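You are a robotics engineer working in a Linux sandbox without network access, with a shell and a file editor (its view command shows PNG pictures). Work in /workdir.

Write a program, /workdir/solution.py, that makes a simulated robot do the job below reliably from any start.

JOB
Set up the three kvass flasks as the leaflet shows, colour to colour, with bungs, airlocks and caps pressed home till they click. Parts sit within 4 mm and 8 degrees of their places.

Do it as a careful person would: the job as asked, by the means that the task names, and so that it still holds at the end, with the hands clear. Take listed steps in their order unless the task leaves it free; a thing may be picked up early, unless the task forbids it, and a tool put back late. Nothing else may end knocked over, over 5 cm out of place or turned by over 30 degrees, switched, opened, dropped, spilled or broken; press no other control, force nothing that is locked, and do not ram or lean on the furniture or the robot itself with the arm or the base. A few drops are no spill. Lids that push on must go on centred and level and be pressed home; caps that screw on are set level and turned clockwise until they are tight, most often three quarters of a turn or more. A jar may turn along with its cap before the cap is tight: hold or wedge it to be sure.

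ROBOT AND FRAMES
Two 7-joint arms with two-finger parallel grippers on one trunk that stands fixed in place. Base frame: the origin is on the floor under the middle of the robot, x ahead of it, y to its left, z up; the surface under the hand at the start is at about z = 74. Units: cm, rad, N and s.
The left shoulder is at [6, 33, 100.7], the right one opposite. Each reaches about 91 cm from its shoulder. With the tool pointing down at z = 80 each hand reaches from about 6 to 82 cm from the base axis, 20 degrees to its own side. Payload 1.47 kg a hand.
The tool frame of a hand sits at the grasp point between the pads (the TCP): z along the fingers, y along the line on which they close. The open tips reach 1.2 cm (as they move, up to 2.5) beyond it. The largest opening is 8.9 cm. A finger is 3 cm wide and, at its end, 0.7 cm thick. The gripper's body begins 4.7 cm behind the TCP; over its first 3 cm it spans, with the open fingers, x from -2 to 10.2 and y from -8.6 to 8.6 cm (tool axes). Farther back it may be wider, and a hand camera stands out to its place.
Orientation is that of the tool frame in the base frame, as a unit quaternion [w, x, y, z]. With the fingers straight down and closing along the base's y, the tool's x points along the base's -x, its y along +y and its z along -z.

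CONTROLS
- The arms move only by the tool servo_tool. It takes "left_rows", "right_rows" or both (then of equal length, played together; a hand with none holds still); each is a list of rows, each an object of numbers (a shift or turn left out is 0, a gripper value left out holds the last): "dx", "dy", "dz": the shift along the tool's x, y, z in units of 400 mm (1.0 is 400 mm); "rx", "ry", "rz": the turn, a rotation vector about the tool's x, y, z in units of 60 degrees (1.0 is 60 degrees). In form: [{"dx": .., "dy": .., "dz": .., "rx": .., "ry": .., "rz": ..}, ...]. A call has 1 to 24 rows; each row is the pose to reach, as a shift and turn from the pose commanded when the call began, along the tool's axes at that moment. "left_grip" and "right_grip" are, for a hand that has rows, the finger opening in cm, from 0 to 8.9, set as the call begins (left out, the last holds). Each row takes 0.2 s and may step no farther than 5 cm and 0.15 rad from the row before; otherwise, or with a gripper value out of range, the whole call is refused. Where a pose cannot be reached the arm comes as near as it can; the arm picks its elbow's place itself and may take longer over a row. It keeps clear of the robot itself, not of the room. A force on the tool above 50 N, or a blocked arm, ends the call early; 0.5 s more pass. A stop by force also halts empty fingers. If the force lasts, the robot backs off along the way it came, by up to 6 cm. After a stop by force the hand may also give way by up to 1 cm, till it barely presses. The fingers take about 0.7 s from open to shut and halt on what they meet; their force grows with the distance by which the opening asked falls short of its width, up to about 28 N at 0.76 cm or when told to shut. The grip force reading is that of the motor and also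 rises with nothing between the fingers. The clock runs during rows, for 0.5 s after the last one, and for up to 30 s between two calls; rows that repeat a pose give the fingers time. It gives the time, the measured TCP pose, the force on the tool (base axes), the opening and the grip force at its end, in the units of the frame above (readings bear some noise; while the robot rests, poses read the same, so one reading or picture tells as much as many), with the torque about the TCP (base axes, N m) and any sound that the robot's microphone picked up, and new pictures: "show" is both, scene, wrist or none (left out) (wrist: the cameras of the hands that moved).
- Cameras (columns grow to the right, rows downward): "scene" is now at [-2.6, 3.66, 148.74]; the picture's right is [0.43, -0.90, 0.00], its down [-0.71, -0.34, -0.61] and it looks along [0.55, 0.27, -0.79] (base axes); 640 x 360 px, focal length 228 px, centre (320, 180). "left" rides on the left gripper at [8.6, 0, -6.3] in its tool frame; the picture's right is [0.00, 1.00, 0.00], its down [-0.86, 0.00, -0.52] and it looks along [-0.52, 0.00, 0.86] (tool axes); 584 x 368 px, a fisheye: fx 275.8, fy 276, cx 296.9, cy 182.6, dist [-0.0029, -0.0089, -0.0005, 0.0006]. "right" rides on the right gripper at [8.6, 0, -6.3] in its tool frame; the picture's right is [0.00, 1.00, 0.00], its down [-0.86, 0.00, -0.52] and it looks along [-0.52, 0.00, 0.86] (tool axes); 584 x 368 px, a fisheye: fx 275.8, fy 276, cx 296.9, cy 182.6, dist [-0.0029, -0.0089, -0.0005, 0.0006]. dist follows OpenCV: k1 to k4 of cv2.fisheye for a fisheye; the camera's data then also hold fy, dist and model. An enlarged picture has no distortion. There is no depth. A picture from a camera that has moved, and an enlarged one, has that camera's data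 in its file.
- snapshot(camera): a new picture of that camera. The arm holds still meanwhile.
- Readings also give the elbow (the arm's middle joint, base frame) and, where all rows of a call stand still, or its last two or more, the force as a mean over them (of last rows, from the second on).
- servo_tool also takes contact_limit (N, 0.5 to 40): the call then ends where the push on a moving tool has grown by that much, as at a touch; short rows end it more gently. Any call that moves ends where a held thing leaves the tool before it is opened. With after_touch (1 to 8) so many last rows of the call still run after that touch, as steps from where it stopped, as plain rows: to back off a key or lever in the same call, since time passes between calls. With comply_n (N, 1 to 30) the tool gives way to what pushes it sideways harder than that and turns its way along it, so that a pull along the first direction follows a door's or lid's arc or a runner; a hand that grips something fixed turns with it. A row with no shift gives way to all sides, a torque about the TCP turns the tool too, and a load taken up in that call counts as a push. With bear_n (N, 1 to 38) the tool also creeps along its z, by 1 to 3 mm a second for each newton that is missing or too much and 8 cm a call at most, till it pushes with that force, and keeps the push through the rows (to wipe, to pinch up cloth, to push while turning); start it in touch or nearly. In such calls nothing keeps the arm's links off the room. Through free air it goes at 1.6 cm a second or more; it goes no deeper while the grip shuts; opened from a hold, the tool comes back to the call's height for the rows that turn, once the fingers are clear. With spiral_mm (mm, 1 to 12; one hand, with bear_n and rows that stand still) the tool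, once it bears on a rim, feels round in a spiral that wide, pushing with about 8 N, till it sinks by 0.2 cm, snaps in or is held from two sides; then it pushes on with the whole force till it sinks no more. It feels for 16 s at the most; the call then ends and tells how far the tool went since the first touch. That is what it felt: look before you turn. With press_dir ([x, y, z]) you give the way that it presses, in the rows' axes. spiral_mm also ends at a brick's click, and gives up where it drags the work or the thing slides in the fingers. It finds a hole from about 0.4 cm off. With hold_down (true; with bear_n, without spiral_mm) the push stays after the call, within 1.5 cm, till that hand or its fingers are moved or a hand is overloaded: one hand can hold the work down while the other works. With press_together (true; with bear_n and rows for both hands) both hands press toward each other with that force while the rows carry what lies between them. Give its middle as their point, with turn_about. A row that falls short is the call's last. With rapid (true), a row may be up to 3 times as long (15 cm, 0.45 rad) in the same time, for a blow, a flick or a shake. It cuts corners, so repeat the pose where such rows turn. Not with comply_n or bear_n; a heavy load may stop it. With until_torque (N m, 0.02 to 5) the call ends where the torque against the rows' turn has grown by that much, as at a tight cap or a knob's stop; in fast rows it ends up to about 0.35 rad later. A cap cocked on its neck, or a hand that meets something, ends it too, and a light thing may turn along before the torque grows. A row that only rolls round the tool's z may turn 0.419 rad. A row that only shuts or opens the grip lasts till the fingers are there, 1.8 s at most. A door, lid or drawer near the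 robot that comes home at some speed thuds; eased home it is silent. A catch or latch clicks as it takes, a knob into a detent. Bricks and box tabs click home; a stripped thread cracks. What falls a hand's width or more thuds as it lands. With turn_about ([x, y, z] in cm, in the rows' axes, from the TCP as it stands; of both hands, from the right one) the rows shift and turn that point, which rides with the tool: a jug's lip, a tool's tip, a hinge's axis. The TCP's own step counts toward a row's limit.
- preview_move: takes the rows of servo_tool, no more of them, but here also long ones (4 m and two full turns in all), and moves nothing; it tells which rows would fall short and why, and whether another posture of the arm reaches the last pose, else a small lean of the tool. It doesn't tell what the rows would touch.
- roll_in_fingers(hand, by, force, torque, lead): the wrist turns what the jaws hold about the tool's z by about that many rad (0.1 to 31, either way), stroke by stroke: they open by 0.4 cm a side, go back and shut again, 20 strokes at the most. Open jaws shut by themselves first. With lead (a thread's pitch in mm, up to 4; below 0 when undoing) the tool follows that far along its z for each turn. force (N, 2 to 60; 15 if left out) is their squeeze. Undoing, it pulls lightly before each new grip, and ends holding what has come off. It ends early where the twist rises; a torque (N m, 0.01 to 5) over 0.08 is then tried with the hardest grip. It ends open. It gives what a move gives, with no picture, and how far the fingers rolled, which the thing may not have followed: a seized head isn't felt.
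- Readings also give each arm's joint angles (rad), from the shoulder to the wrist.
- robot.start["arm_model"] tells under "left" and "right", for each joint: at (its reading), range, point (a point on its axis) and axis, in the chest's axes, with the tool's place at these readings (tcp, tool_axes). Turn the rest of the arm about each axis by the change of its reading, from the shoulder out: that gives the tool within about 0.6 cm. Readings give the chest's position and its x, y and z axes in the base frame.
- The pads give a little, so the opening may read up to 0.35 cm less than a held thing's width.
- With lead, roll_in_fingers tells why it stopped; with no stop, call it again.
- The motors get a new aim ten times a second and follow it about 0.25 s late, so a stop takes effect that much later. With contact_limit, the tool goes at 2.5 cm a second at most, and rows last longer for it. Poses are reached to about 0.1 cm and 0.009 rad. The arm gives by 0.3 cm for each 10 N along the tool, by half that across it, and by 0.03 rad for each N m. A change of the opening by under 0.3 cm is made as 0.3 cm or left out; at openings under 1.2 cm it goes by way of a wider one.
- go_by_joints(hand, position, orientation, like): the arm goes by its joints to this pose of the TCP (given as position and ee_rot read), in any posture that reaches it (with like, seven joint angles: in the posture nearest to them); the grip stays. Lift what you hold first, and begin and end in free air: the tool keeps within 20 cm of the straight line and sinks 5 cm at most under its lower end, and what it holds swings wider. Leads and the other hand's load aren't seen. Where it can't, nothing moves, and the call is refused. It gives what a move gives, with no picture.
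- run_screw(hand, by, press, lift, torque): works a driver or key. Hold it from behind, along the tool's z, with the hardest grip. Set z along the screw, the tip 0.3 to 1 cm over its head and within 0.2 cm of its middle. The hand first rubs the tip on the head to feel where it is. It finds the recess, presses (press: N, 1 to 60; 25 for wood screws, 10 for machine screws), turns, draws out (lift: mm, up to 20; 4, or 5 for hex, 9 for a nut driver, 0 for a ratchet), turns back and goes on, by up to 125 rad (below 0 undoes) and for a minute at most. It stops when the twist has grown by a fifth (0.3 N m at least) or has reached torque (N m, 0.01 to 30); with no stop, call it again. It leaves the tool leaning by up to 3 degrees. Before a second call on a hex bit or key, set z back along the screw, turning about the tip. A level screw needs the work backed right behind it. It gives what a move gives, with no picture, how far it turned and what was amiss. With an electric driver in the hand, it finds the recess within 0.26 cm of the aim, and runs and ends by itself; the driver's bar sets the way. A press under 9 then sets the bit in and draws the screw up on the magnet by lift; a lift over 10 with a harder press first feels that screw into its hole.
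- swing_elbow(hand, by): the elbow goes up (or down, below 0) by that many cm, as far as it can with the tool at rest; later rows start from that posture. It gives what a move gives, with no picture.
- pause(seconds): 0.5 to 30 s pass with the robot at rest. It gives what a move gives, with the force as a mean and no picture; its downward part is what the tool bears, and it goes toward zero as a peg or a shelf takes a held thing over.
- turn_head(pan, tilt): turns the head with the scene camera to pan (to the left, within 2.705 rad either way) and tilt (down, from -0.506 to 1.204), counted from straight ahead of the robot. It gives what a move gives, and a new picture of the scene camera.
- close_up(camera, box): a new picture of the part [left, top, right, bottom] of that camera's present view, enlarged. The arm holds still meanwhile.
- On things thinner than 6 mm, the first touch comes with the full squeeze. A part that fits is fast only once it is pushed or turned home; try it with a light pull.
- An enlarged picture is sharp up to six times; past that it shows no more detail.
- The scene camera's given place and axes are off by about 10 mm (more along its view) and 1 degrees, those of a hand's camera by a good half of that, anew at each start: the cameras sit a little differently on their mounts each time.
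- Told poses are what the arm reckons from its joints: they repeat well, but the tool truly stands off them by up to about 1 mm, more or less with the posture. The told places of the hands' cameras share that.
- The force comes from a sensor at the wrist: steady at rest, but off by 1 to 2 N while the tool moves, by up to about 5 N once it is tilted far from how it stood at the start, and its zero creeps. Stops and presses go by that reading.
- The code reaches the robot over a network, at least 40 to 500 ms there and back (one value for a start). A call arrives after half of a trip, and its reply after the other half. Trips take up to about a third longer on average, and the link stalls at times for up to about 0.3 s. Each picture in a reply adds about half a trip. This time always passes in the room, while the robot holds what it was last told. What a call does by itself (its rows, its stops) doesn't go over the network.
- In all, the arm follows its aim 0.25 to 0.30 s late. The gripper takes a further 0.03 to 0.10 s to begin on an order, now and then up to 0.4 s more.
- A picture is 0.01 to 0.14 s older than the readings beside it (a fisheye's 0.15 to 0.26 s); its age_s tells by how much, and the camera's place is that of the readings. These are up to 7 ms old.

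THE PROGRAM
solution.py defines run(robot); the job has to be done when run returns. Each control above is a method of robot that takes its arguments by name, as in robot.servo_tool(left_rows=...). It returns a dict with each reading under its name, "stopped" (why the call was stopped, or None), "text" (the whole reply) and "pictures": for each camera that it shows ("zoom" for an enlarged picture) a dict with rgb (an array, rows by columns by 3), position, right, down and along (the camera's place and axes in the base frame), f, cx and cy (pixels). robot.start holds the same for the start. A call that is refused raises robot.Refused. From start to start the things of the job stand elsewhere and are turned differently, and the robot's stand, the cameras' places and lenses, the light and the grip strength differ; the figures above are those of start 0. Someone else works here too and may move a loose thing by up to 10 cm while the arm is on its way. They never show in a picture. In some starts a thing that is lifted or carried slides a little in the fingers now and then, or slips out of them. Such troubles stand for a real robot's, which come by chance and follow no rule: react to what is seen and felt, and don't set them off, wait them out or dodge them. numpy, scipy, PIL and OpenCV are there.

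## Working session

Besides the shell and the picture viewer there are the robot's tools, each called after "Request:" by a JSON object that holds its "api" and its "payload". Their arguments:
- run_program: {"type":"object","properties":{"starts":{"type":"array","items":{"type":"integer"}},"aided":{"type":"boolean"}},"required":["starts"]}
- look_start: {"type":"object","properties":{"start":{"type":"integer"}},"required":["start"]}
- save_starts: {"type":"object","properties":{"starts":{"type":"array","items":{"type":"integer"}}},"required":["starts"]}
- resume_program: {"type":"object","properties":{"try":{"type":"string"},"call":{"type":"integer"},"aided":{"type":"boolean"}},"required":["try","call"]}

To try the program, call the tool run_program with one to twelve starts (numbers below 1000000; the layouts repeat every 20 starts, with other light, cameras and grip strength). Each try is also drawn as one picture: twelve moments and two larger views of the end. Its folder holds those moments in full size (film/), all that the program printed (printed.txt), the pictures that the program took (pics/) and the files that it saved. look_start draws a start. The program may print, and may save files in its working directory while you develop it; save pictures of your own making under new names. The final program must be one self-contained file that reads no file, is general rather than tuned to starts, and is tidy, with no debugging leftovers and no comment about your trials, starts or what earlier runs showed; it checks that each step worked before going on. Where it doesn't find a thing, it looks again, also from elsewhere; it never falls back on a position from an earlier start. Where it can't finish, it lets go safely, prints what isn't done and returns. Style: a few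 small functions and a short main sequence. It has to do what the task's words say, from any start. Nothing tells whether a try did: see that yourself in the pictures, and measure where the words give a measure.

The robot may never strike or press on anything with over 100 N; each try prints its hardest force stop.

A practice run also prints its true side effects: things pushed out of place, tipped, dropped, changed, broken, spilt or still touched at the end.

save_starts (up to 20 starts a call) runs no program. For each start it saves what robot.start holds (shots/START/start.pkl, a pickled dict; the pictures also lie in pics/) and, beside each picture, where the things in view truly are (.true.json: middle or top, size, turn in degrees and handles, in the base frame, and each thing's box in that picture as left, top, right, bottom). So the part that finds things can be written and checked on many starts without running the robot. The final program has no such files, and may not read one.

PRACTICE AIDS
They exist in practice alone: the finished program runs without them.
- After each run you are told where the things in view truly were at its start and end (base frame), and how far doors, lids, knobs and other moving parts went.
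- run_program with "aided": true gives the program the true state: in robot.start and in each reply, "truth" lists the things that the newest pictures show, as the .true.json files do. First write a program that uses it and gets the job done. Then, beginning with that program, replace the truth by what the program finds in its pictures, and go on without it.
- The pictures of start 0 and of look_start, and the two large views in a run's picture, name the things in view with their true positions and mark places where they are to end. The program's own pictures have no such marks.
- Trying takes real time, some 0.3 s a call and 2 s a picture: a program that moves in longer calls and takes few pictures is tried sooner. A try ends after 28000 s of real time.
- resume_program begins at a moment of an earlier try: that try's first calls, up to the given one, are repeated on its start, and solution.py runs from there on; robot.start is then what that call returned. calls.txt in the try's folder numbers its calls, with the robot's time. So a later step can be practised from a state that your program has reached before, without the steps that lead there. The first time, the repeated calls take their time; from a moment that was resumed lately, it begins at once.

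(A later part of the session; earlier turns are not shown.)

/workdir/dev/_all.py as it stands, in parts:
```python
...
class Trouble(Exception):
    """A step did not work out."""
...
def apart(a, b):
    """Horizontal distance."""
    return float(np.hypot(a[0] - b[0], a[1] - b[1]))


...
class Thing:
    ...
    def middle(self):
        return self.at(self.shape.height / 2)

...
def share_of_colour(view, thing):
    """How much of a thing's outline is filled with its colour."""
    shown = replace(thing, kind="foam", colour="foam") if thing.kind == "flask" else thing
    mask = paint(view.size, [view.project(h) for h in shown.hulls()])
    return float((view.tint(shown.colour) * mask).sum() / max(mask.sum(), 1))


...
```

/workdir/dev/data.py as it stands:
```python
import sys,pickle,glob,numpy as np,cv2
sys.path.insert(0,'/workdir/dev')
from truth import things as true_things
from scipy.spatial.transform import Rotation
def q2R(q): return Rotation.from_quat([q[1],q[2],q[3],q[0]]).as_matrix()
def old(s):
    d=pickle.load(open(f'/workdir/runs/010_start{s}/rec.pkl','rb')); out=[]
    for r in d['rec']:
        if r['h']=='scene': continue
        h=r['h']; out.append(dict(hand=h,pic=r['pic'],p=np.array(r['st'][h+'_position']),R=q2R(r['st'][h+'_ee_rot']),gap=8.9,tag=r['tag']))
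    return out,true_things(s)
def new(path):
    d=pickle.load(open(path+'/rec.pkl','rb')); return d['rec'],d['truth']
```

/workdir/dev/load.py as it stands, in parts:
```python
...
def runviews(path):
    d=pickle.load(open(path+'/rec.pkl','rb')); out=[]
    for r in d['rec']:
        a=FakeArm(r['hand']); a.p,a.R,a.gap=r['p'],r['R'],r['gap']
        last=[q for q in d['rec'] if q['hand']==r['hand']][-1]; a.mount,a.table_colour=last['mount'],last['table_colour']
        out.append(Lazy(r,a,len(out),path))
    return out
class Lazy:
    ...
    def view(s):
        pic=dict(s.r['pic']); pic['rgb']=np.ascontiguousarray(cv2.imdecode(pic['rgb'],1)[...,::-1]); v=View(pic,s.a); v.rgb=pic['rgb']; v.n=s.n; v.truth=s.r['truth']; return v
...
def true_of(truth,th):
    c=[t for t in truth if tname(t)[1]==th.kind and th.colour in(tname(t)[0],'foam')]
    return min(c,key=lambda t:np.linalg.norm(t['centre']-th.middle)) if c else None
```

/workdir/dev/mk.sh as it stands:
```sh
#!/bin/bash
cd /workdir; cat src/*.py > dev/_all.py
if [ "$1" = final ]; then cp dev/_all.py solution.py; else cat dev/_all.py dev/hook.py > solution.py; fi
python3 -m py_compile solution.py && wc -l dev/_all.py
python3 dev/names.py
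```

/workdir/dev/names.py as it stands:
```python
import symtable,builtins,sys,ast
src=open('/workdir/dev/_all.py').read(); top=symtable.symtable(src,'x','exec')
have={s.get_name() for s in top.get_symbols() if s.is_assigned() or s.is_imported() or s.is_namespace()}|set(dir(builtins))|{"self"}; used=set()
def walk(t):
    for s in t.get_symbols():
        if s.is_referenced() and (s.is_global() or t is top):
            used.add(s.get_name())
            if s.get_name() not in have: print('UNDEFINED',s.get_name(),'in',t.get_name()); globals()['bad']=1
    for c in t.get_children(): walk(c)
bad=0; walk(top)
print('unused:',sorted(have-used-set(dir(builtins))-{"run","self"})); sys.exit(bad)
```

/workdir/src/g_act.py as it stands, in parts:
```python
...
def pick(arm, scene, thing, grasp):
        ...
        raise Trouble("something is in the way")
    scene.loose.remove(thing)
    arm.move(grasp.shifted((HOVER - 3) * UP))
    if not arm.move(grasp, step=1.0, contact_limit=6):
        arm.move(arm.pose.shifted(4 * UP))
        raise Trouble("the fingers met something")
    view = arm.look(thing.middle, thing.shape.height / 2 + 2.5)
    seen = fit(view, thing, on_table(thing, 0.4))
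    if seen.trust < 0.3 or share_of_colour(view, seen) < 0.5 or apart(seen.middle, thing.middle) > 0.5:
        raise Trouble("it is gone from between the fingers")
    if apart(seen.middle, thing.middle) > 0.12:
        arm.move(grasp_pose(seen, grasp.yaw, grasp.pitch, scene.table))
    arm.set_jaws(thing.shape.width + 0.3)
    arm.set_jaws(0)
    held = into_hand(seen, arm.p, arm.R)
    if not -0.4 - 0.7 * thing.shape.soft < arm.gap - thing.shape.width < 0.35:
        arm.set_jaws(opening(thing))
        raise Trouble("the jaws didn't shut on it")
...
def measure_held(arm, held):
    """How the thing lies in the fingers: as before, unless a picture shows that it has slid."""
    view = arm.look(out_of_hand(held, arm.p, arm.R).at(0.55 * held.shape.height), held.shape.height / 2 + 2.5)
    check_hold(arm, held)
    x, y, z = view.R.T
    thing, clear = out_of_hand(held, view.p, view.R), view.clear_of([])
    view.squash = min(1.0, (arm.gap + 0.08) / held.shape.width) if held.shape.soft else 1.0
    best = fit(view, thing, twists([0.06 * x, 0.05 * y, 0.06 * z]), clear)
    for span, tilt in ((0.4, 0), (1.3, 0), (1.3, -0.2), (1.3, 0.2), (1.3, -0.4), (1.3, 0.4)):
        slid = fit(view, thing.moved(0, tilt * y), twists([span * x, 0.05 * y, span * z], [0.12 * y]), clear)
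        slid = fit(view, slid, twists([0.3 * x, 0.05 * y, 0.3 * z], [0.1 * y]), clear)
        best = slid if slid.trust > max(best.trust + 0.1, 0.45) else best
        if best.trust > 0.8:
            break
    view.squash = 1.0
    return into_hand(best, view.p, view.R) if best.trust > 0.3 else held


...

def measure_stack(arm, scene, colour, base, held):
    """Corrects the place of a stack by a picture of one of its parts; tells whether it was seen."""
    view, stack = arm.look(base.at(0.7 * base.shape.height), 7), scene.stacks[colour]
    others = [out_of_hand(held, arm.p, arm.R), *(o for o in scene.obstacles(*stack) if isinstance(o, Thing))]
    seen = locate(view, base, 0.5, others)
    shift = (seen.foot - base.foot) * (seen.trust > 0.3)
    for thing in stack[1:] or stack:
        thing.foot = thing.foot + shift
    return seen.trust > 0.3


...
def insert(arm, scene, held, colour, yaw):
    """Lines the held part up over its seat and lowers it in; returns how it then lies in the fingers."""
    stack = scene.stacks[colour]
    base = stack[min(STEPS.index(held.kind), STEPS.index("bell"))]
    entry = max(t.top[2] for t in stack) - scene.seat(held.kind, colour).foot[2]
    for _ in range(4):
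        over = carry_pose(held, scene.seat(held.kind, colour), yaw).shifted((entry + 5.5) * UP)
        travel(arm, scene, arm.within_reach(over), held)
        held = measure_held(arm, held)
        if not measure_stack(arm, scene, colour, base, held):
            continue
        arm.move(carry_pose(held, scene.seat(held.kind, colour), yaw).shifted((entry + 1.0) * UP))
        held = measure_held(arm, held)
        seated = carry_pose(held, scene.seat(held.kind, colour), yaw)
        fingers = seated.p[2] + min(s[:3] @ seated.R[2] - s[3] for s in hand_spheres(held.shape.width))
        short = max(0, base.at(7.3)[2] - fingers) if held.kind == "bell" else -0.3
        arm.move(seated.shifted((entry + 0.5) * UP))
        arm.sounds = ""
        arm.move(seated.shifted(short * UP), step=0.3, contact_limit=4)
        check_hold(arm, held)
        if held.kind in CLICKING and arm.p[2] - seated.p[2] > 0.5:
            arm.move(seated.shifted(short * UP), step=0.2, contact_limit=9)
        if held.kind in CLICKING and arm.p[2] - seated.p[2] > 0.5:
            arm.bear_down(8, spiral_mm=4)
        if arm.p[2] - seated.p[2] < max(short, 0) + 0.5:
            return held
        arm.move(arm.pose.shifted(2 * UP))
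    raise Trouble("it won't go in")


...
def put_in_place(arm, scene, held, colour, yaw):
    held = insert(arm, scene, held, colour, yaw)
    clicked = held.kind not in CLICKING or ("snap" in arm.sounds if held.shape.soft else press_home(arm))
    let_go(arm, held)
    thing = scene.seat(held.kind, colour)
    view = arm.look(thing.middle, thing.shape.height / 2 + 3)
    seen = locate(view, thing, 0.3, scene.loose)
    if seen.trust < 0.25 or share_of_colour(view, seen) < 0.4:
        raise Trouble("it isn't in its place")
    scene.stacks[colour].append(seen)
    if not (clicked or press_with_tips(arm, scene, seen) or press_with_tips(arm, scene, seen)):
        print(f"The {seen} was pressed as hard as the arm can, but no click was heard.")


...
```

```bash
cd /workdir/dev && cat > t7.py <<'E'
from load import *
import collections
rows=collections.defaultdict(list)
for path in sorted(glob.glob('/workdir/runs/01[235]*')):
    V=runviews(path); prev=None
    for L in V:
        for who,i,o,ways in L.fits:
            if who in('pick','put_in_place'):
                near=L.r['p'][2]-o.middle[2]<7 if who=='pick' else True
                if who=='pick' and not near: prev=o; continue
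                v=L.view(); t=true_of(v.truth,o)
                e=np.linalg.norm((o.middle-t['centre'])[:2]) if t else -1; ei=np.linalg.norm((i.middle-t['centre'])[:2]) if t else -1
                rows[who,o.kind].append((o.trust,share_of_colour(v,o),i.trust,e,ei,path[-11:],L.n))
for k,r in sorted(rows.items()):
    a=np.array([x[:5] for x in r]); print(k,len(r),'trust',np.percentile(a[:,0],[0,10,50]),'share',np.percentile(a[:,1],[0,10,50]),'err',np.percentile(a[:,3],[50,90,100]),'prior err',np.percentile(a[:,4],[50,90,100]))
    for x in r:
        if x[0]<.55 or x[1]<.65 or x[3]>.25: print('     ',np.array(x[:5]),x[5:])
E
python3 t7.py
```

```text
('pick', 'airlock') 34 trust [0.48 0.57 0.74] share [0.83 0.84 0.94] err [0.15 0.35 0.48] prior err [0.12 0.28 0.42]
      [0.48 0.92 0.82 0.12 0.04] ('/013_start3', 62)
      [0.6  0.94 0.6  0.32 0.31] ('/013_start4', 56)
      [0.62 0.88 0.53 0.48 0.42] ('/013_start4', 62)
      [0.57 0.84 0.57 0.35 0.28] ('/013_start4', 75)
      [0.56 0.84 0.56 0.37 0.28] ('/013_start4', 89)
      [0.55 0.84 0.53 0.35 0.28] ('/013_start4', 103)
      [0.49 0.83 0.59 0.35 0.26] ('/013_start4', 116)
      [0.57 0.84 0.59 0.33 0.28] ('/013_start4', 131)
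      [0.62 0.95 0.6  0.34 0.33] ('/013_start4', 144)
('pick', 'bell') 26 trust [0.4  0.51 0.86] share [0.61 0.72 0.89] err [0.13 0.23 0.4 ] prior err [0.08 0.21 0.28]
      [0.46 0.74 0.23 0.17 0.2 ] ('/012_start0', 70)
      [0.48 0.66 0.35 0.26 0.28] ('/012_start0', 75)
      [0.4  0.77 0.35 0.24 0.27] ('/012_start0', 80)
      [0.53 0.61 0.85 0.4  0.12] ('015_start10', 74)
('pick', 'bung') 29 trust [0.06 0.5  0.91] share [0.   0.89 0.95] err [0.13 0.36 6.03] prior err [0.1  0.25 6.39]
      [0.13 0.05 0.86 6.03 6.39] ('/013_start1', 44)
      [0.5  0.94 0.74 0.19 0.08] ('/013_start3', 32)
      [0.53 0.97 0.72 0.1  0.09] ('/013_start3', 38)
      [0.58 0.9  0.87 0.26 0.08] ('/013_start3', 44)
      [0.49 0.94 0.53 0.41 0.27] ('/013_start4', 38)
      [0.52 0.95 0.72 0.31 0.22] ('/013_start4', 44)
      [0.53 0.93 0.59 0.34 0.25] ('/013_start4', 50)
      [0.06 0.   0.42 5.2  5.59] ('/015_start8', 32)
('pick', 'cap') 28 trust [0.06 0.5  0.87] share [0.   0.94 0.95] err [0.12 0.2  8.96] prior err [0.08 0.17 8.63]
      [0.51 0.97 0.47 0.07 0.06] ('/012_start0', 90)
      [0.52 0.95 0.4  0.09 0.06] ('/012_start0', 95)
      [0.06 0.   0.8  8.96 8.63] ('/013_start2', 86)
      [0.37 0.97 0.81 0.23 0.05] ('/013_start3', 86)
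      [0.46 0.98 0.72 0.08 0.09] ('/013_start3', 92)
      [0.53 0.97 0.88 0.12 0.08] ('/013_start3', 98)
('pick', 'flask') 30 trust [0.09 0.5  0.61] share [0.   0.91 0.96] err [0.12 0.22 9.4 ] prior err [0.07 0.2  8.95]
      [0.53 0.94 0.54 0.13 0.07] ('/012_start0', 24)
      [0.09 0.   0.51 9.4  8.95] ('/012_start0', 29)
      [0.51 0.91 0.48 0.06 0.03] ('/012_start0', 35)
      [0.4  0.96 0.69 0.08 0.05] ('/013_start3', 20)
      [0.52 0.94 0.71 0.1  0.05] ('015_start10', 26)
      [0.11 0.02 0.69 6.3  5.78] ('/015_start5', 26)
('put_in_place', 'airlock') 26 trust [0.37 0.4  0.65] share [0.77 0.83 0.91] err [0.11 0.26 0.36] prior err [0.13 0.22 0.4 ]
      [0.54 0.84 0.   0.13 0.21] ('/013_start1', 69)
      [0.37 0.93 0.   0.12 0.13] ('/013_start2', 54)
      [0.45 0.9  0.   0.21 0.07] ('/013_start2', 60)
      [0.42 0.84 0.   0.24 0.01] ('/013_start2', 66)
      [0.65 0.79 0.   0.36 0.19] ('/013_start3', 66)
      [0.38 0.9  0.   0.28 0.06] ('/013_start4', 60)
      [0.38 0.77 0.   0.3  0.34] ('/013_start4', 148)
('put_in_place', 'bell') 26 trust [0.33 0.62 0.97] share [0.62 0.78 0.82] err [0.08 0.17 0.3 ] prior err [0.08 0.17 0.2 ]
      [0.35 0.91 0.   0.12 0.08] ('/012_start0', 73)
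      [0.34 0.8  0.   0.26 0.2 ] ('/012_start0', 78)
      [0.33 0.77 0.   0.3  0.16] ('/012_start0', 83)
      [0.97 0.62 0.   0.05 0.04] ('015_start10', 78)
('put_in_place', 'bung') 27 trust [0.46 0.64 0.92] share [0.95 0.95 0.97] err [0.1  0.15 0.19] prior err [0.12 0.16 0.19]
      [0.46 0.98 0.   0.14 0.04] ('/013_start3', 36)
      [0.47 0.96 0.   0.1  0.06] ('/013_start3', 48)
('put_in_place', 'cap') 26 trust [0.44 0.63 0.94] share [0.96 0.98 0.99] err [0.07 0.13 0.21] prior err [0.09 0.2  0.28]
      [0.54 0.99 0.   0.13 0.07] ('/012_start0', 88)
      [0.48 0.98 0.   0.05 0.06] ('/012_start0', 93)
      [0.44 0.98 0.   0.08 0.03] ('/012_start0', 98)
('put_in_place', 'flask') 27 trust [0.42 0.46 0.53] share [0.93 0.94 0.96] err [0.07 0.13 0.21] prior err [0.12 0.23 0.31]
      [0.48 0.93 0.   0.07 0.07] ('/012_start0', 22)
      [0.5  0.96 0.   0.02 0.02] ('/012_start0', 27)
      [0.52 0.96 0.   0.06 0.1 ] ('/012_start0', 38)
      [0.53 0.95 0.   0.06 0.15] ('/013_start1', 18)
      [0.54 0.96 0.   0.12 0.08] ('/013_start1', 24)
      [0.51 0.97 0.   0.1  0.11] ('/013_start1', 30)
      [0.51 0.93 0.   0.06 0.14] ('/013_start2', 18)
      [0.51 0.94 0.   0.09 0.09] ('/013_start2', 24)
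      [0.47 0.96 0.   0.06 0.15] ('/013_start2', 30)
      [0.54 0.97 0.   0.05 0.14] ('/013_start3', 18)
      [0.47 0.98 0.   0.09 0.14] ('/013_start3', 24)
      [0.43 0.98 0.   0.04 0.22] ('/013_start3', 30)
      [0.51 0.96 0.   0.01 0.01] ('/013_start4', 18)
      [0.5  0.97 0.   0.04 0.14] ('/013_start4', 27)
      [0.54 0.98 0.   0.08 0.02] ('/013_start4', 36)
      [0.54 0.96 0.   0.1  0.09] ('015_start10', 24)
      [0.55 0.94 0.   0.13 0.15] ('015_start11', 18)
      [0.42 0.95 0.   0.15 0.31] ('015_start11', 24)
      [0.42 0.95 0.   0.21 0.29] ('015_start11', 30)
      [0.54 0.98 0.   0.1  0.11] ('/015_start5', 18)
      [0.54 0.97 0.   0.13 0.12] ('/015_start8', 24)
      [0.53 0.97 0.   0.09 0.25] ('/015_start8', 30)
```

```bash
cd /workdir && cat > dev/ed.py <<'E'
def sub(f,a,b,n=1):
    p='/workdir/src/'+f if not f.startswith('/') else f; s=open(p).read()
    assert s.count(a)>=1,('missing',a[:60]); assert n==0 or s.count(a)==n,('count',s.count(a),a[:60])
    open(p,'w').write(s.replace(a,b))
def between(f,a,b,new):
    p='/workdir/src/'+f if not f.startswith('/') else f; s=open(p).read()
    i=s.index(a); j=s.index(b,i); open(p,'w').write(s[:i]+new+s[j:])
E
cd dev && python3 - <<'E'
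from ed import *
sub('g_act.py','''    if seen.trust < 0.3 or share_of_colour(view, seen) < 0.5 or apart(seen.middle, thing.middle) > 0.5:
        raise''','''    seen = seen if seen.trust > max(thing.trust - 0.15, 0.3) else thing
    if share_of_colour(view, seen) < 0.4 or apart(seen.middle, thing.middle) > 0.5:
        raise''')
sub('g_act.py','''        best = slid if slid.trust > max(best.trust + 0.1, 0.45) else best
        if best.trust > 0.8:
''','''        slid.trust -= 0.05 + 0.12 * (np.linalg.norm(slid.foot - thing.foot) + np.linalg.norm(slid.top - thing.top))
        best = slid if slid.trust > max(best.trust, 0.33) else best
        if best.trust > 0.7:
''')
sub('g_act.py','''    """Corrects the place of a stack by a picture of one of its parts; tells whether it was seen."""''','''    """Corrects the place of a stack by a picture of one of its parts, unless the held thing hides it."""''')
sub('g_act.py','''    shift = (seen.foot - base.foot) * (seen.trust > 0.3)
    for thing in stack[1:] or stack:
        thing.foot = thing.foot + shift
    return seen.trust > 0.3
''','''    shift = (seen.foot - base.foot) * (seen.trust > 0.33)
    for thing in stack[1:] or stack:
        thing.foot = thing.foot + shift
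''')
sub('g_act.py','''        if not measure_stack(arm, scene, colour, base, held):
            continue
''','''        measure_stack(arm, scene, colour, base, held)
''')
sub('g_act.py','''    if seen.trust < 0.25 or share_of_colour(view, seen) < 0.4:
        raise Trouble("it isn't in its place")
''','''    seen = seen if seen.trust > 0.4 else thing
    if share_of_colour(view, seen) < 0.4:
        raise Trouble("it isn't in its place")
''')
E
cd .. && dev/mk.sh
```

```text
1279 dev/_all.py
unused: []
```

Request:
{"api": "run_program", "payload": {"starts": [4,6,7,9,12,13,14,15,16,17,18,19], "aided": true}}

```text
start 4: the program ran to its end; ended at 1012 s after 615 calls; force stops 0; side effects: none; picture: runs/016_start4/film.png
truly, at the start (base frame, cm): flask stand middle [45.5, 8.0, 75.4], turned -90.0 degrees; red kvass flask middle [33.2, 17.4, 79.9], turned 44.0 degrees; float bell middle [54.9, 9.4, 75.7], turned -22.0 degrees; yellow kvass flask middle [52.2, 35.7, 79.9], turned -42.0 degrees; float bell middle [60.9, 35.8, 75.7], turned -128.0 degrees; blue kvass flask middle [33.3, 39.0, 79.9], turned 179.0 degrees; float bell middle [54.8, 4.2, 75.7], turned -71.0 degrees; red bung middle [53.3, -27.5, 75.2], turned 160.0 degrees; red airlock middle [25.2, -16.7, 75.8], turned -112.0 degrees; red dust cap middle [41.8, -22.1, 75.2], turned 93.0 degrees; yellow bung middle [31.9, 5.5, 75.2], turned -59.0 degrees; yellow airlock middle [40.8, -14.0, 75.8], turned -14.0 degrees; yellow dust cap middle [32.0, -27.9, 75.2], turned 30.0 degrees; blue bung middle [50.2, -14.5, 75.2], turned 147.0 degrees; blue airlock middle [33.6, -5.7, 75.8], turned -180.0 degrees; blue dust cap middle [27.9, -5.7, 75.2], turned 92.0 degrees
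truly, at the end (base frame, cm): flask stand middle [45.5, 8.0, 75.4], turned -90.0 degrees; red kvass flask middle [45.6, 16.9, 81.2], turned 45.0 degrees; float bell middle [45.6, 8.0, 92.4], turned -110.0 degrees; yellow kvass flask middle [45.6, 8.0, 81.2], turned -68.0 degrees; float bell middle [45.6, 16.8, 92.4], turned -158.0 degrees; blue kvass flask middle [45.7, -0.7, 81.2], turned 165.0 degrees; float bell middle [45.6, -0.8, 92.4], turned 170.0 degrees; red bung middle [45.6, 16.9, 87.1], turned -152.0 degrees; red airlock middle [45.6, 16.9, 89.9], turned 177.0 degrees; red dust cap middle [45.6, 16.9, 93.6], turned 122.0 degrees; yellow bung middle [45.6, 8.0, 87.1], turned -73.0 degrees; yellow airlock middle [45.6, 8.0, 89.9], turned -178.0 degrees; yellow dust cap middle [45.6, 8.0, 93.6], turned 75.0 degrees; blue bung middle [45.7, -0.7, 87.1], turned 164.0 degrees; blue airlock middle [45.7, -0.7, 89.9], turned 162.0 degrees; blue dust cap middle [45.7, -0.7, 93.6], turned 106.0 degrees
blue flask: it is gone from between the fingers
blue flask: it won't go in
All three flasks are set up.

start 6: the program ran to its end; ended at 1021 s after 526 calls; force stops 0; side effects: none; picture: runs/016_start6/film.png
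truly, at the start (base frame, cm): flask stand middle [45.0, 13.8, 75.4], turned -87.0 degrees; red kvass flask middle [30.1, 9.2, 79.9], turned -67.0 degrees; float bell middle [45.2, 41.2, 75.7], turned -83.0 degrees; yellow kvass flask middle [31.2, 26.1, 79.9], turned -153.0 degrees; float bell middle [63.0, 34.2, 75.7], turned 126.0 degrees; blue kvass flask middle [37.5, 42.3, 79.9], turned -156.0 degrees; float bell middle [60.6, 27.5, 75.7], turned -153.0 degrees; red bung middle [56.6, 12.8, 75.2], turned 96.0 degrees; red airlock middle [67.8, -23.7, 75.8], turned -89.0 degrees; red dust cap middle [26.8, 0.1, 75.2], turned 30.0 degrees; yellow bung middle [28.9, -12.4, 75.2], turned -92.0 degrees; yellow airlock middle [41.5, -13.2, 75.8], turned -76.0 degrees; yellow dust cap middle [38.1, -19.8, 75.2], turned -175.0 degrees; blue bung middle [46.9, -22.8, 75.2], turned 36.0 degrees; blue airlock middle [50.8, -14.5, 75.8], turned -15.0 degrees; blue dust cap middle [34.7, -3.4, 75.2], turned -119.0 degrees
truly, at the end (base frame, cm): flask stand middle [45.0, 13.8, 75.4], turned -87.0 degrees; red kvass flask middle [44.7, 22.7, 81.2], turned -37.0 degrees; float bell middle [45.5, 5.0, 92.4], turned -128.0 degrees; yellow kvass flask middle [45.1, 13.9, 81.2], turned -169.0 degrees; float bell middle [44.7, 22.7, 92.4], turned 113.0 degrees; blue kvass flask middle [45.6, 5.1, 81.2], turned 142.0 degrees; float bell middle [45.1, 13.8, 92.4], turned -167.0 degrees; red bung middle [44.7, 22.7, 87.1], turned 51.0 degrees; red airlock middle [44.7, 22.7, 89.9], turned 168.0 degrees; red dust cap middle [44.7, 22.7, 93.6], turned 75.0 degrees; yellow bung middle [45.1, 13.9, 87.1], turned -48.0 degrees; yellow airlock middle [45.1, 13.9, 89.9], turned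 168.0 degrees; yellow dust cap middle [45.1, 13.9, 93.6], turned -146.0 degrees; blue bung middle [45.6, 5.1, 87.1], turned 66.0 degrees; blue airlock middle [45.6, 5.1, 89.9], turned 154.0 degrees; blue dust cap middle [45.6, 5.1, 93.6], turned -104.0 degrees
blue bell: it isn't where it was
All three flasks are set up.

start 7: the program ran to its end; ended at 818 s after 524 calls; force stops 0; side effects: none; picture: runs/016_start7/film.png
truly, at the start (base frame, cm): flask stand middle [50.8, 7.0, 75.4], turned -86.0 degrees; red kvass flask middle [50.8, 29.4, 79.9], turned 118.0 degrees; float bell middle [46.8, -11.4, 75.7], turned 42.0 degrees; yellow kvass flask middle [62.3, 28.1, 79.9], turned -169.0 degrees; float bell middle [55.6, -10.6, 75.7], turned -38.0 degrees; blue kvass flask middle [40.0, 33.8, 79.9], turned 72.0 degrees; float bell middle [34.7, 9.7, 75.7], turned 178.0 degrees; red bung middle [39.6, -22.3, 75.2], turned 153.0 degrees; red airlock middle [29.8, -12.1, 75.8], turned -174.0 degrees; red dust cap middle [39.6, -9.2, 75.2], turned 1.0 degrees; yellow bung middle [64.0, -27.3, 75.2], turned -13.0 degrees; yellow airlock middle [39.5, 22.4, 75.8], turned 153.0 degrees; yellow dust cap middle [32.5, -25.8, 75.2], turned -33.0 degrees; blue bung middle [61.6, 3.2, 75.2], turned 119.0 degrees; blue airlock middle [48.1, -25.3, 75.8], turned -82.0 degrees; blue dust cap middle [36.8, -15.3, 75.2], turned 3.0 degrees
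truly, at the end (base frame, cm): flask stand middle [50.9, 7.0, 75.4], turned -86.0 degrees; red kvass flask middle [50.4, 15.9, 81.2], turned 104.0 degrees; float bell middle [51.0, 7.2, 92.4], turned 53.0 degrees; yellow kvass flask middle [51.0, 7.1, 81.2], turned 176.0 degrees; float bell middle [51.5, -1.7, 92.4], turned -53.0 degrees; blue kvass flask middle [51.6, -1.7, 81.2], turned 27.0 degrees; float bell middle [50.3, 15.8, 92.4], turned -167.0 degrees; red bung middle [50.4, 15.9, 87.1], turned -177.0 degrees; red airlock middle [50.4, 15.9, 89.9], turned 176.0 degrees; red dust cap middle [50.4, 15.9, 93.6], turned 31.0 degrees; yellow bung middle [51.0, 7.1, 87.1], turned 15.0 degrees; yellow airlock middle [51.0, 7.1, 89.9], turned 177.0 degrees; yellow dust cap middle [51.0, 7.1, 93.6], turned 12.0 degrees; blue bung middle [51.6, -1.7, 87.1], turned 59.0 degrees; blue airlock middle [51.6, -1.7, 89.9], turned 176.0 degrees; blue dust cap middle [51.6, -1.7, 93.6], turned 17.0 degrees
All three flasks are set up.

start 9: the program ran to its end; ended at 1034 s after 547 calls; force stops 0; side effects: none; picture: runs/016_start9/film.png
truly, at the start (base frame, cm): flask stand middle [54.5, 0.2, 75.4], turned -87.0 degrees; red kvass flask middle [51.9, 33.6, 79.9], turned -167.0 degrees; float bell middle [62.0, 18.1, 75.7], turned 164.0 degrees; yellow kvass flask middle [76.3, 23.3, 79.9], turned -126.0 degrees; float bell middle [45.1, 7.5, 75.7], turned -42.0 degrees; blue kvass flask middle [50.0, 20.6, 79.9], turned -114.0 degrees; float bell middle [66.6, 10.3, 75.7], turned -90.0 degrees; red bung middle [52.1, -34.7, 75.2], turned 39.0 degrees; red airlock middle [74.0, -37.9, 75.8], turned -81.0 degrees; red dust cap middle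 [48.1, -24.1, 75.2], turned -110.0 degrees; yellow bung middle [41.9, -13.7, 75.2], turned 171.0 degrees; yellow airlock middle [60.0, -28.8, 75.8], turned -140.0 degrees; yellow dust cap middle [56.4, -18.5, 75.2], turned 7.0 degrees; blue bung middle [61.0, -37.8, 75.2], turned -151.0 degrees; blue airlock middle [67.7, -7.3, 75.8], turned -128.0 degrees; blue dust cap middle [37.3, 13.5, 75.2], turned -66.0 degrees
truly, at the end (base frame, cm): flask stand middle [54.5, 0.2, 75.4], turned -87.0 degrees; red kvass flask middle [54.1, 9.0, 81.2], turned 162.0 degrees; float bell middle [54.2, 9.0, 92.4], turned 124.0 degrees; yellow kvass flask middle [54.6, 0.3, 81.2], turned -126.0 degrees; float bell middle [45.1, 7.5, 75.7], turned -42.0 degrees; blue kvass flask middle [55.0, -8.7, 81.2], turned -157.0 degrees; float bell middle [54.7, 0.3, 92.4], turned -121.0 degrees; red bung middle [54.1, 9.0, 87.1], turned 98.0 degrees; red airlock middle [54.1, 9.0, 89.9], turned 164.0 degrees; red dust cap middle [54.1, 9.0, 93.6], turned -170.0 degrees; yellow bung middle [54.6, 0.3, 87.1], turned -174.0 degrees; yellow airlock middle [54.6, 0.3, 89.9], turned 136.0 degrees; yellow dust cap middle [54.6, 0.3, 93.6], turned 112.0 degrees; blue bung middle [55.0, -8.7, 87.1], turned -120.0 degrees; blue airlock middle [55.0, -8.7, 89.9], turned -162.0 degrees; blue dust cap middle [37.3, 13.5, 75.2], turned -66.0 degrees
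blue bung: it slipped out of the fingers
red airlock: the arm didn't get through
blue bell: no way to take it there
blue bell: no way to take it there
blue bell: no way to take it there
blue bell: no way to take it there
blue bell: no way to take it there
blue bell: no way to take it there
blue bell: no way to take it there
blue bell: no way to take it there
Not done: the blue flask, from its bell on (no way to take it there).

start 12: the program ran to its end; ended at 969 s after 495 calls; force stops 0; side effects: none; picture: runs/016_start12/film.png
truly, at the start (base frame, cm): flask stand middle [57.7, 7.0, 75.4], turned -89.0 degrees; red kvass flask middle [50.2, 32.1, 79.9], turned 151.0 degrees; float bell middle [66.1, 22.7, 75.7], turned -75.0 degrees; yellow kvass flask middle [68.5, 33.3, 79.9], turned -72.0 degrees; float bell middle [69.1, 4.3, 75.7], turned 142.0 degrees; blue kvass flask middle [37.2, 25.9, 79.9], turned 113.0 degrees; float bell middle [50.5, -10.3, 75.7], turned -12.0 degrees; red bung middle [43.0, -21.4, 75.2], turned 81.0 degrees; red airlock middle [68.0, -25.3, 78.4], turned -90.0 degrees; red dust cap middle [44.1, 16.2, 75.2], turned 34.0 degrees; yellow bung middle [41.5, -8.3, 75.2], turned 48.0 degrees; yellow airlock middle [56.8, -16.9, 75.8], turned -144.0 degrees; yellow dust cap middle [41.5, 6.5, 75.2], turned 8.0 degrees; blue bung middle [34.5, -15.0, 75.2], turned -11.0 degrees; blue airlock middle [71.3, -34.7, 75.8], turned -44.0 degrees; blue dust cap middle [56.5, -31.6, 75.2], turned 0.0 degrees
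truly, at the end (base frame, cm): flask stand middle [57.8, 7.0, 75.4], turned -89.0 degrees; red kvass flask middle [57.7, 15.9, 81.2], turned 119.0 degrees; float bell middle [57.7, 15.9, 92.4], turned -103.0 degrees; yellow kvass flask middle [57.9, 7.0, 81.2], turned -101.0 degrees; float bell middle [57.9, 6.9, 92.4], turned 97.0 degrees; blue kvass flask middle [57.9, -1.8, 81.2], turned 82.0 degrees; float bell middle [43.2, -13.0, 75.7], turned -7.0 degrees; red bung middle [57.7, 15.9, 87.1], turned 111.0 degrees; red airlock middle [57.7, 15.9, 89.9], turned -31.0 degrees; red dust cap middle [57.7, 15.9, 93.6], turned 33.0 degrees; yellow bung middle [57.9, 7.0, 87.1], turned 79.0 degrees; yellow airlock middle [57.9, 7.0, 89.9], turned -145.0 degrees; yellow dust cap middle [57.9, 7.0, 93.6], turned 24.0 degrees; blue bung middle [57.9, -1.8, 87.1], turned -10.0 degrees; blue airlock middle [57.9, -1.8, 89.9], turned -138.0 degrees; blue dust cap middle [56.5, -31.6, 75.2], turned 0.0 degrees
red bell: it is gone from between the fingers
blue bell: no way to take it there
blue bell: no way to take it there
blue bell: no way to take it there
blue bell: no way to take it there
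blue bell: no way to take it there
blue bell: no way to take it there
blue bell: no way to take it there
blue bell: no way to take it there
Not done: the blue flask, from its bell on (no way to take it there).

start 13: the program ran to its end; ended at 741 s after 482 calls; force stops 0; side effects: none; picture: runs/016_start13/film.png
truly, at the start (base frame, cm): flask stand middle [55.0, 11.4, 75.4], turned -89.0 degrees; red kvass flask middle [72.2, 41.2, 79.9], turned -5.0 degrees; float bell middle [66.8, 6.6, 75.7], turned 76.0 degrees; yellow kvass flask middle [60.7, 32.7, 79.9], turned -117.0 degrees; float bell middle [52.2, 34.3, 75.7], turned -111.0 degrees; blue kvass flask middle [38.8, 26.0, 79.9], turned 79.0 degrees; float bell middle [46.0, 20.7, 75.7], turned -83.0 degrees; red bung middle [43.4, -5.0, 75.2], turned -139.0 degrees; red airlock middle [75.3, -26.1, 75.8], turned -163.0 degrees; red dust cap middle [39.5, -12.8, 75.2], turned -104.0 degrees; yellow bung middle [67.5, -28.5, 75.2], turned 130.0 degrees; yellow airlock middle [51.4, -16.1, 75.8], turned -130.0 degrees; yellow dust cap middle [60.5, -23.9, 75.2], turned -176.0 degrees; blue bung middle [39.4, 7.6, 75.2], turned -22.0 degrees; blue airlock middle [70.5, -1.9, 75.8], turned 85.0 degrees; blue dust cap middle [66.5, 17.3, 75.2], turned -17.0 degrees
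truly, at the end (base frame, cm): flask stand middle [55.1, 11.4, 75.4], turned -89.0 degrees; red kvass flask middle [54.9, 20.0, 81.2], turned -15.0 degrees; float bell middle [66.8, 6.6, 75.7], turned 76.0 degrees; yellow kvass flask middle [55.2, 11.5, 81.2], turned -145.0 degrees; float bell middle [54.9, 20.0, 92.4], turned -128.0 degrees; blue kvass flask middle [55.3, 2.7, 81.2], turned 64.0 degrees; float bell middle [55.1, 11.5, 92.4], turned -68.0 degrees; red bung middle [54.9, 20.0, 87.1], turned -108.0 degrees; red airlock middle [54.9, 20.0, 89.9], turned -132.0 degrees; red dust cap middle [54.9, 20.0, 93.6], turned -58.0 degrees; yellow bung middle [55.2, 11.5, 87.1], turned -167.0 degrees; yellow airlock middle [55.2, 11.5, 89.9], turned -168.0 degrees; yellow dust cap middle [55.2, 11.5, 93.6], turned -116.0 degrees; blue bung middle [55.3, 2.7, 87.1], turned -37.0 degrees; blue airlock middle [70.5, -1.9, 75.8], turned 85.0 degrees; blue dust cap middle [66.5, 17.3, 75.2], turned -17.0 degrees
red flask: it is gone from between the fingers
blue airlock: no way to take it there
blue airlock: no way to take it there
blue airlock: no way to take it there
blue airlock: no way to take it there
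blue airlock: no way to take it there
blue airlock: no way to take it there
blue airlock: no way to take it there
blue airlock: no way to take it there
Not done: the blue flask, from its airlock on (no way to take it there).

start 14: the program ran to its end; ended at 765 s after 539 calls; force stops 0; side effects: none; picture: runs/016_start14/film.png
truly, at the start (base frame, cm): flask stand middle [47.4, 6.9, 75.4], turned -88.0 degrees; red kvass flask middle [37.1, 34.2, 79.9], turned -35.0 degrees; float bell middle [60.0, 9.6, 75.7], turned 161.0 degrees; yellow kvass flask middle [68.7, 26.2, 79.9], turned 163.0 degrees; float bell middle [47.3, -10.8, 75.7], turned -137.0 degrees; blue kvass flask middle [31.5, 19.8, 79.9], turned 137.0 degrees; float bell middle [50.2, 28.2, 75.7], turned 36.0 degrees; red bung middle [41.8, -33.3, 75.2], turned 29.0 degrees; red airlock middle [41.6, -25.3, 75.8], turned -113.0 degrees; red dust cap middle [30.8, -32.5, 75.2], turned 179.0 degrees; yellow bung middle [27.7, 3.9, 75.2], turned -26.0 degrees; yellow airlock middle [30.7, -4.0, 75.8], turned -95.0 degrees; yellow dust cap middle [60.4, -33.5, 75.2], turned 158.0 degrees; blue bung middle [36.6, -15.5, 75.2], turned 113.0 degrees; blue airlock middle [50.8, -18.4, 75.8], turned -1.0 degrees; blue dust cap middle [49.2, -33.5, 75.2], turned -146.0 degrees
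truly, at the end (base frame, cm): flask stand middle [47.4, 7.0, 75.4], turned -88.0 degrees; red kvass flask middle [47.1, 15.9, 81.2], turned -63.0 degrees; float bell middle [47.1, 15.8, 92.4], turned 162.0 degrees; yellow kvass flask middle [47.5, 7.1, 81.2], turned 149.0 degrees; float bell middle [47.8, -1.8, 92.4], turned -166.0 degrees; blue kvass flask middle [47.9, -1.7, 81.2], turned 122.0 degrees; float bell middle [47.5, 7.1, 92.4], turned 32.0 degrees; red bung middle [47.1, 15.9, 87.1], turned 90.0 degrees; red airlock middle [47.1, 15.9, 89.9], turned 177.0 degrees; red dust cap middle [47.1, 15.9, 93.6], turned -106.0 degrees; yellow bung middle [47.5, 7.1, 87.1], turned -42.0 degrees; yellow airlock middle [47.5, 7.1, 89.9], turned -168.0 degrees; yellow dust cap middle [47.5, 7.1, 93.6], turned -158.0 degrees; blue bung middle [47.9, -1.7, 87.1], turned 128.0 degrees; blue airlock middle [47.9, -1.7, 89.9], turned 154.0 degrees; blue dust cap middle [47.9, -1.7, 93.6], turned -102.0 degrees
All three flasks are set up.

start 15: the program ran to its end; ended at 798 s after 437 calls; force stops 0; side effects: none; picture: runs/016_start15/film.png
truly, at the start (base frame, cm): flask stand middle [60.5, 8.0, 75.4], turned -90.0 degrees; red kvass flask middle [56.2, 41.2, 79.9], turned 3.0 degrees; float bell middle [73.0, 9.4, 75.7], turned 43.0 degrees; yellow kvass flask middle [66.8, 32.0, 79.9], turned -143.0 degrees; float bell middle [75.5, 0.1, 75.7], turned -77.0 degrees; blue kvass flask middle [48.3, 31.5, 79.9], turned 171.0 degrees; float bell middle [51.5, 14.7, 75.7], turned -178.0 degrees; red bung middle [57.6, -28.1, 75.2], turned 143.0 degrees; red airlock middle [53.5, -10.1, 75.8], turned -139.0 degrees; red dust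 cap middle [47.6, 3.5, 75.2], turned -66.0 degrees; yellow bung middle [45.7, -9.0, 75.2], turned 152.0 degrees; yellow airlock middle [61.5, -15.1, 75.8], turned -101.0 degrees; yellow dust cap middle [44.4, 12.0, 75.2], turned -69.0 degrees; blue bung middle [66.5, -28.4, 75.2], turned -48.0 degrees; blue airlock middle [69.7, 1.4, 75.8], turned -57.0 degrees; blue dust cap middle [46.7, -26.7, 75.2], turned 101.0 degrees
truly, at the end (base frame, cm): flask stand middle [60.5, 8.0, 75.4], turned -90.0 degrees; red kvass flask middle [60.7, 16.9, 81.2], turned -11.0 degrees; float bell middle [60.7, 8.0, 92.4], turned -15.0 degrees; yellow kvass flask middle [60.7, 8.0, 81.2], turned -173.0 degrees; float bell middle [75.5, 0.1, 75.7], turned -77.0 degrees; blue kvass flask middle [60.6, -0.7, 81.2], turned 139.0 degrees; float bell middle [60.6, 16.9, 92.4], turned -164.0 degrees; red bung middle [60.7, 16.9, 87.1], turned 84.0 degrees; red airlock middle [60.7, 16.9, 89.9], turned -167.0 degrees; red dust cap middle [60.7, 16.9, 93.6], turned -36.0 degrees; yellow bung middle [60.7, 8.0, 87.1], turned 167.0 degrees; yellow airlock middle [60.7, 8.0, 89.9], turned -145.0 degrees; yellow dust cap middle [60.7, 8.0, 93.6], turned -69.0 degrees; blue bung middle [60.6, -0.7, 87.1], turned -17.0 degrees; blue airlock middle [69.7, 1.4, 75.8], turned -57.0 degrees; blue dust cap middle [46.7, -26.7, 75.2], turned 101.0 degrees
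blue airlock: no way to take it there
blue airlock: no way to take it there
blue airlock: no way to take it there
blue airlock: no way to take it there
blue airlock: no way to take it there
blue airlock: no way to take it there
blue airlock: no way to take it there
blue airlock: no way to take it there
Not done: the blue flask, from its airlock on (no way to take it there).

start 16: the program ran to its end; ended at 824 s after 559 calls; force stops 0; side effects: none; picture: runs/016_start16/film.png
truly, at the start (base frame, cm): flask stand middle [45.6, 8.6, 75.4], turned -91.0 degrees; red kvass flask middle [46.2, 33.5, 79.9], turned 120.0 degrees; float bell middle [33.8, 4.9, 75.7], turned -126.0 degrees; yellow kvass flask middle [57.7, 31.8, 79.9], turned 171.0 degrees; float bell middle [55.5, 6.6, 75.7], turned 32.0 degrees; blue kvass flask middle [31.3, 13.3, 79.9], turned 157.0 degrees; float bell middle [32.8, -11.6, 75.7], turned 161.0 degrees; red bung middle [28.0, 2.9, 75.2], turned 33.0 degrees; red airlock middle [40.6, -29.8, 75.8], turned -80.0 degrees; red dust cap middle [30.0, -25.1, 75.2], turned -82.0 degrees; yellow bung middle [50.0, -26.4, 75.2], turned 126.0 degrees; yellow airlock middle [43.1, -16.1, 75.8], turned -129.0 degrees; yellow dust cap middle [34.2, -3.8, 75.2], turned -6.0 degrees; blue bung middle [51.4, -16.3, 75.2], turned -119.0 degrees; blue airlock middle [65.0, -30.2, 75.8], turned -12.0 degrees; blue dust cap middle [31.1, -17.9, 75.2], turned -14.0 degrees
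truly, at the end (base frame, cm): flask stand middle [45.6, 8.6, 75.4], turned -91.0 degrees; red kvass flask middle [45.8, 17.5, 81.2], turned 90.0 degrees; float bell middle [45.7, 17.5, 92.4], turned -114.0 degrees; yellow kvass flask middle [45.7, 8.7, 81.2], turned 141.0 degrees; float bell middle [55.5, 6.6, 75.7], turned 32.0 degrees; blue kvass flask middle [45.5, -0.2, 81.2], turned 143.0 degrees; float bell middle [33.0, -10.9, 75.7], turned 159.0 degrees; red bung middle [45.8, 17.5, 87.1], turned 62.0 degrees; red airlock middle [45.8, 17.5, 89.9], turned -60.0 degrees; red dust cap middle [45.8, 17.5, 93.6], turned -113.0 degrees; yellow bung middle [45.7, 8.7, 87.1], turned 156.0 degrees; yellow airlock middle [30.5, -12.3, 75.8], turned 43.0 degrees; yellow dust cap middle [34.2, -3.8, 75.2], turned -6.0 degrees; blue bung middle [45.5, -0.2, 87.1], turned -134.0 degrees; blue airlock middle [65.0, -30.2, 75.8], turned -12.0 degrees; blue dust cap middle [29.7, -19.6, 75.2], turned -16.0 degrees
blue flask: it slipped out of the fingers
yellow airlock: the arm didn't get through
yellow airlock: no way to take it there
yellow airlock: no way to take it there
yellow airlock: no way to take it there
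yellow airlock: no way to take it there
yellow airlock: no way to take it there
yellow airlock: no way to take it there
yellow airlock: no way to take it there
blue airlock: no way to take it there
blue airlock: no way to take it there
blue airlock: no way to take it there
blue airlock: no way to take it there
blue airlock: no way to take it there
blue airlock: no way to take it there
blue airlock: no way to take it there
blue airlock: no way to take it there
Not done: the yellow flask, from its airlock on (no way to take it there).
Not done: the blue flask, from its airlock on (no way to take it there).

start 17: the program ran to its end; ended at 1069 s after 650 calls; force stops 0; side effects: none; picture: runs/016_start17/film.png
truly, at the start (base frame, cm): flask stand middle [55.5, 3.0, 75.4], turned -90.0 degrees; red kvass flask middle [43.7, 36.8, 79.9], turned -6.0 degrees; float bell middle [67.4, 28.8, 75.7], turned -79.0 degrees; yellow kvass flask middle [67.3, 14.7, 79.9], turned -14.0 degrees; float bell middle [41.0, -3.4, 75.7], turned -179.0 degrees; blue kvass flask middle [39.7, 20.3, 79.9], turned 107.0 degrees; float bell middle [54.7, 23.9, 75.7], turned -167.0 degrees; red bung middle [48.5, -21.9, 75.2], turned -35.0 degrees; red airlock middle [48.6, -32.7, 75.8], turned -20.0 degrees; red dust cap middle [44.2, 9.7, 75.2], turned 22.0 degrees; yellow bung middle [39.7, -11.5, 75.2], turned 38.0 degrees; yellow airlock middle [67.2, 4.0, 75.8], turned -64.0 degrees; yellow dust cap middle [57.3, -33.6, 75.2], turned -161.0 degrees; blue bung middle [59.3, -25.7, 75.2], turned 39.0 degrees; blue airlock middle [66.8, -5.3, 75.8], turned 42.0 degrees; blue dust cap middle [55.9, -18.3, 75.2], turned 106.0 degrees
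truly, at the end (base frame, cm): flask stand middle [55.5, 3.0, 75.4], turned -90.0 degrees; red kvass flask middle [55.5, 11.7, 81.2], turned -40.0 degrees; float bell middle [55.7, -5.8, 92.4], turned -129.0 degrees; yellow kvass flask middle [55.6, 2.9, 81.2], turned -30.0 degrees; float bell middle [55.6, 2.9, 92.4], turned -165.0 degrees; blue kvass flask middle [55.7, -5.8, 81.2], turned 98.0 degrees; float bell middle [55.6, 11.6, 92.4], turned 177.0 degrees; red bung middle [55.5, 11.7, 87.1], turned 26.0 degrees; red airlock middle [55.5, 11.7, 89.9], turned -123.0 degrees; red dust cap middle [55.5, 11.7, 93.6], turned 23.0 degrees; yellow bung middle [55.6, 2.9, 87.1], turned 68.0 degrees; yellow airlock middle [55.6, 2.9, 89.9], turned -123.0 degrees; yellow dust cap middle [55.6, 2.9, 93.6], turned -102.0 degrees; blue bung middle [55.7, -5.8, 87.1], turned 56.0 degrees; blue airlock middle [55.7, -5.8, 89.9], turned 105.0 degrees; blue dust cap middle [55.7, -5.8, 93.6], turned 107.0 degrees
red flask: it slipped out of the fingers
yellow flask: it is gone from between the fingers
blue flask: it slipped out of the fingers
All three flasks are set up.

start 18: the program ran to its end; ended at 1567 s after 945 calls; force stops 0; side effects: none; picture: runs/016_start18/film.png
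truly, at the start (base frame, cm): flask stand middle [56.6, 16.7, 75.4], turned -88.0 degrees; red kvass flask middle [60.6, 46.9, 79.9], turned 117.0 degrees; float bell middle [38.7, 8.4, 75.7], turned -22.0 degrees; yellow kvass flask middle [68.9, 37.0, 79.9], turned 177.0 degrees; float bell middle [60.1, 36.2, 75.7], turned 4.0 degrees; blue kvass flask middle [44.3, 40.1, 79.9], turned 85.0 degrees; float bell middle [54.0, 39.1, 75.7], turned -128.0 degrees; red bung middle [69.6, -19.3, 75.2], turned 65.0 degrees; red airlock middle [57.8, -8.9, 75.8], turned 12.0 degrees; red dust cap middle [45.3, 3.6, 75.2], turned 141.0 degrees; yellow bung middle [45.8, 19.5, 75.2], turned 39.0 degrees; yellow airlock middle [50.1, -16.7, 75.8], turned -29.0 degrees; yellow dust cap middle [38.8, -8.7, 75.2], turned 178.0 degrees; blue bung middle [61.9, -18.9, 75.2], turned 85.0 degrees; blue airlock middle [68.5, 13.7, 75.8], turned 131.0 degrees; blue dust cap middle [41.6, -18.6, 75.2], turned -102.0 degrees
truly, at the end (base frame, cm): flask stand middle [56.6, 16.7, 75.4], turned -88.0 degrees; red kvass flask middle [69.8, 45.2, 77.3], turned 70.0 degrees; float bell middle [38.7, 8.4, 75.7], turned -22.0 degrees; yellow kvass flask middle [56.7, 16.8, 81.2], turned 144.0 degrees; float bell middle [56.6, 16.7, 92.4], turned -28.0 degrees; blue kvass flask middle [57.1, 8.0, 81.2], turned 56.0 degrees; float bell middle [57.1, 8.0, 92.4], turned -158.0 degrees; red bung middle [69.6, -19.3, 75.2], turned 65.0 degrees; red airlock middle [57.8, -8.9, 75.8], turned 12.0 degrees; red dust cap middle [45.3, 3.6, 75.2], turned 141.0 degrees; yellow bung middle [56.7, 16.8, 87.1], turned 38.0 degrees; yellow airlock middle [56.7, 16.8, 89.9], turned 167.0 degrees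; yellow dust cap middle [56.7, 16.8, 93.6], turned -150.0 degrees; blue bung middle [57.1, 8.0, 87.1], turned 145.0 degrees; blue airlock middle [57.1, 8.0, 89.9], turned -147.0 degrees; blue dust cap middle [57.1, 8.0, 93.6], turned -71.0 degrees
red flask: it slipped out of the fingers
red flask: the arm didn't get through
red flask: it is nowhere to be seen
red flask: it is nowhere to be seen
red flask: it is nowhere to be seen
red flask: it is nowhere to be seen
red flask: it is nowhere to be seen
red flask: it is nowhere to be seen
Not done: the red flask, from its flask on (it is nowhere to be seen).

start 19: the program ran to its end; ended at 934 s after 598 calls; force stops 0; side effects: none; picture: runs/016_start19/film.png
truly, at the start (base frame, cm): flask stand middle [60.5, 8.0, 75.4], turned -90.0 degrees; red kvass flask middle [48.2, 24.5, 79.9], turned -62.0 degrees; float bell middle [69.1, 26.9, 75.7], turned 117.0 degrees; yellow kvass flask middle [65.9, 37.3, 79.9], turned 120.0 degrees; float bell middle [72.1, 20.3, 75.7], turned 15.0 degrees; blue kvass flask middle [42.4, 7.8, 79.9], turned 19.0 degrees; float bell middle [62.2, -9.2, 75.7], turned -18.0 degrees; red bung middle [79.5, -26.9, 75.2], turned -79.0 degrees; red airlock middle [50.9, 1.4, 75.8], turned 114.0 degrees; red dust cap middle [58.7, -15.8, 75.2], turned 121.0 degrees; yellow bung middle [50.6, 13.4, 75.2], turned -84.0 degrees; yellow airlock middle [73.6, 3.9, 75.8], turned 148.0 degrees; yellow dust cap middle [50.9, -20.7, 75.2], turned 165.0 degrees; blue bung middle [46.7, -8.1, 75.2], turned -156.0 degrees; blue airlock middle [61.4, -27.5, 75.8], turned -121.0 degrees; blue dust cap middle [42.7, -28.3, 75.2], turned 152.0 degrees
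truly, at the end (base frame, cm): flask stand middle [60.5, 8.0, 75.4], turned -90.0 degrees; red kvass flask middle [60.7, 16.8, 81.2], turned -63.0 degrees; float bell middle [60.7, 16.7, 92.4], turned 84.0 degrees; yellow kvass flask middle [60.6, 7.9, 81.2], turned 90.0 degrees; float bell middle [60.7, 7.9, 92.4], turned 0.0 degrees; blue kvass flask middle [60.6, -0.9, 81.2], turned 19.0 degrees; float bell middle [60.7, -0.8, 92.4], turned -1.0 degrees; red bung middle [60.7, 16.8, 87.1], turned -65.0 degrees; red airlock middle [60.7, 16.8, 89.9], turned -149.0 degrees; red dust cap middle [60.7, 16.8, 93.6], turned 60.0 degrees; yellow bung middle [60.6, 7.9, 87.1], turned -68.0 degrees; yellow airlock middle [60.6, 7.9, 89.9], turned -149.0 degrees; yellow dust cap middle [60.6, 7.9, 93.6], turned -135.0 degrees; blue bung middle [60.6, -0.9, 87.1], turned -156.0 degrees; blue airlock middle [60.6, -0.9, 89.9], turned 177.0 degrees; blue dust cap middle [60.6, -0.9, 93.6], turned -178.0 degrees
red flask: it is gone from between the fingers
All three flasks are set up.
```

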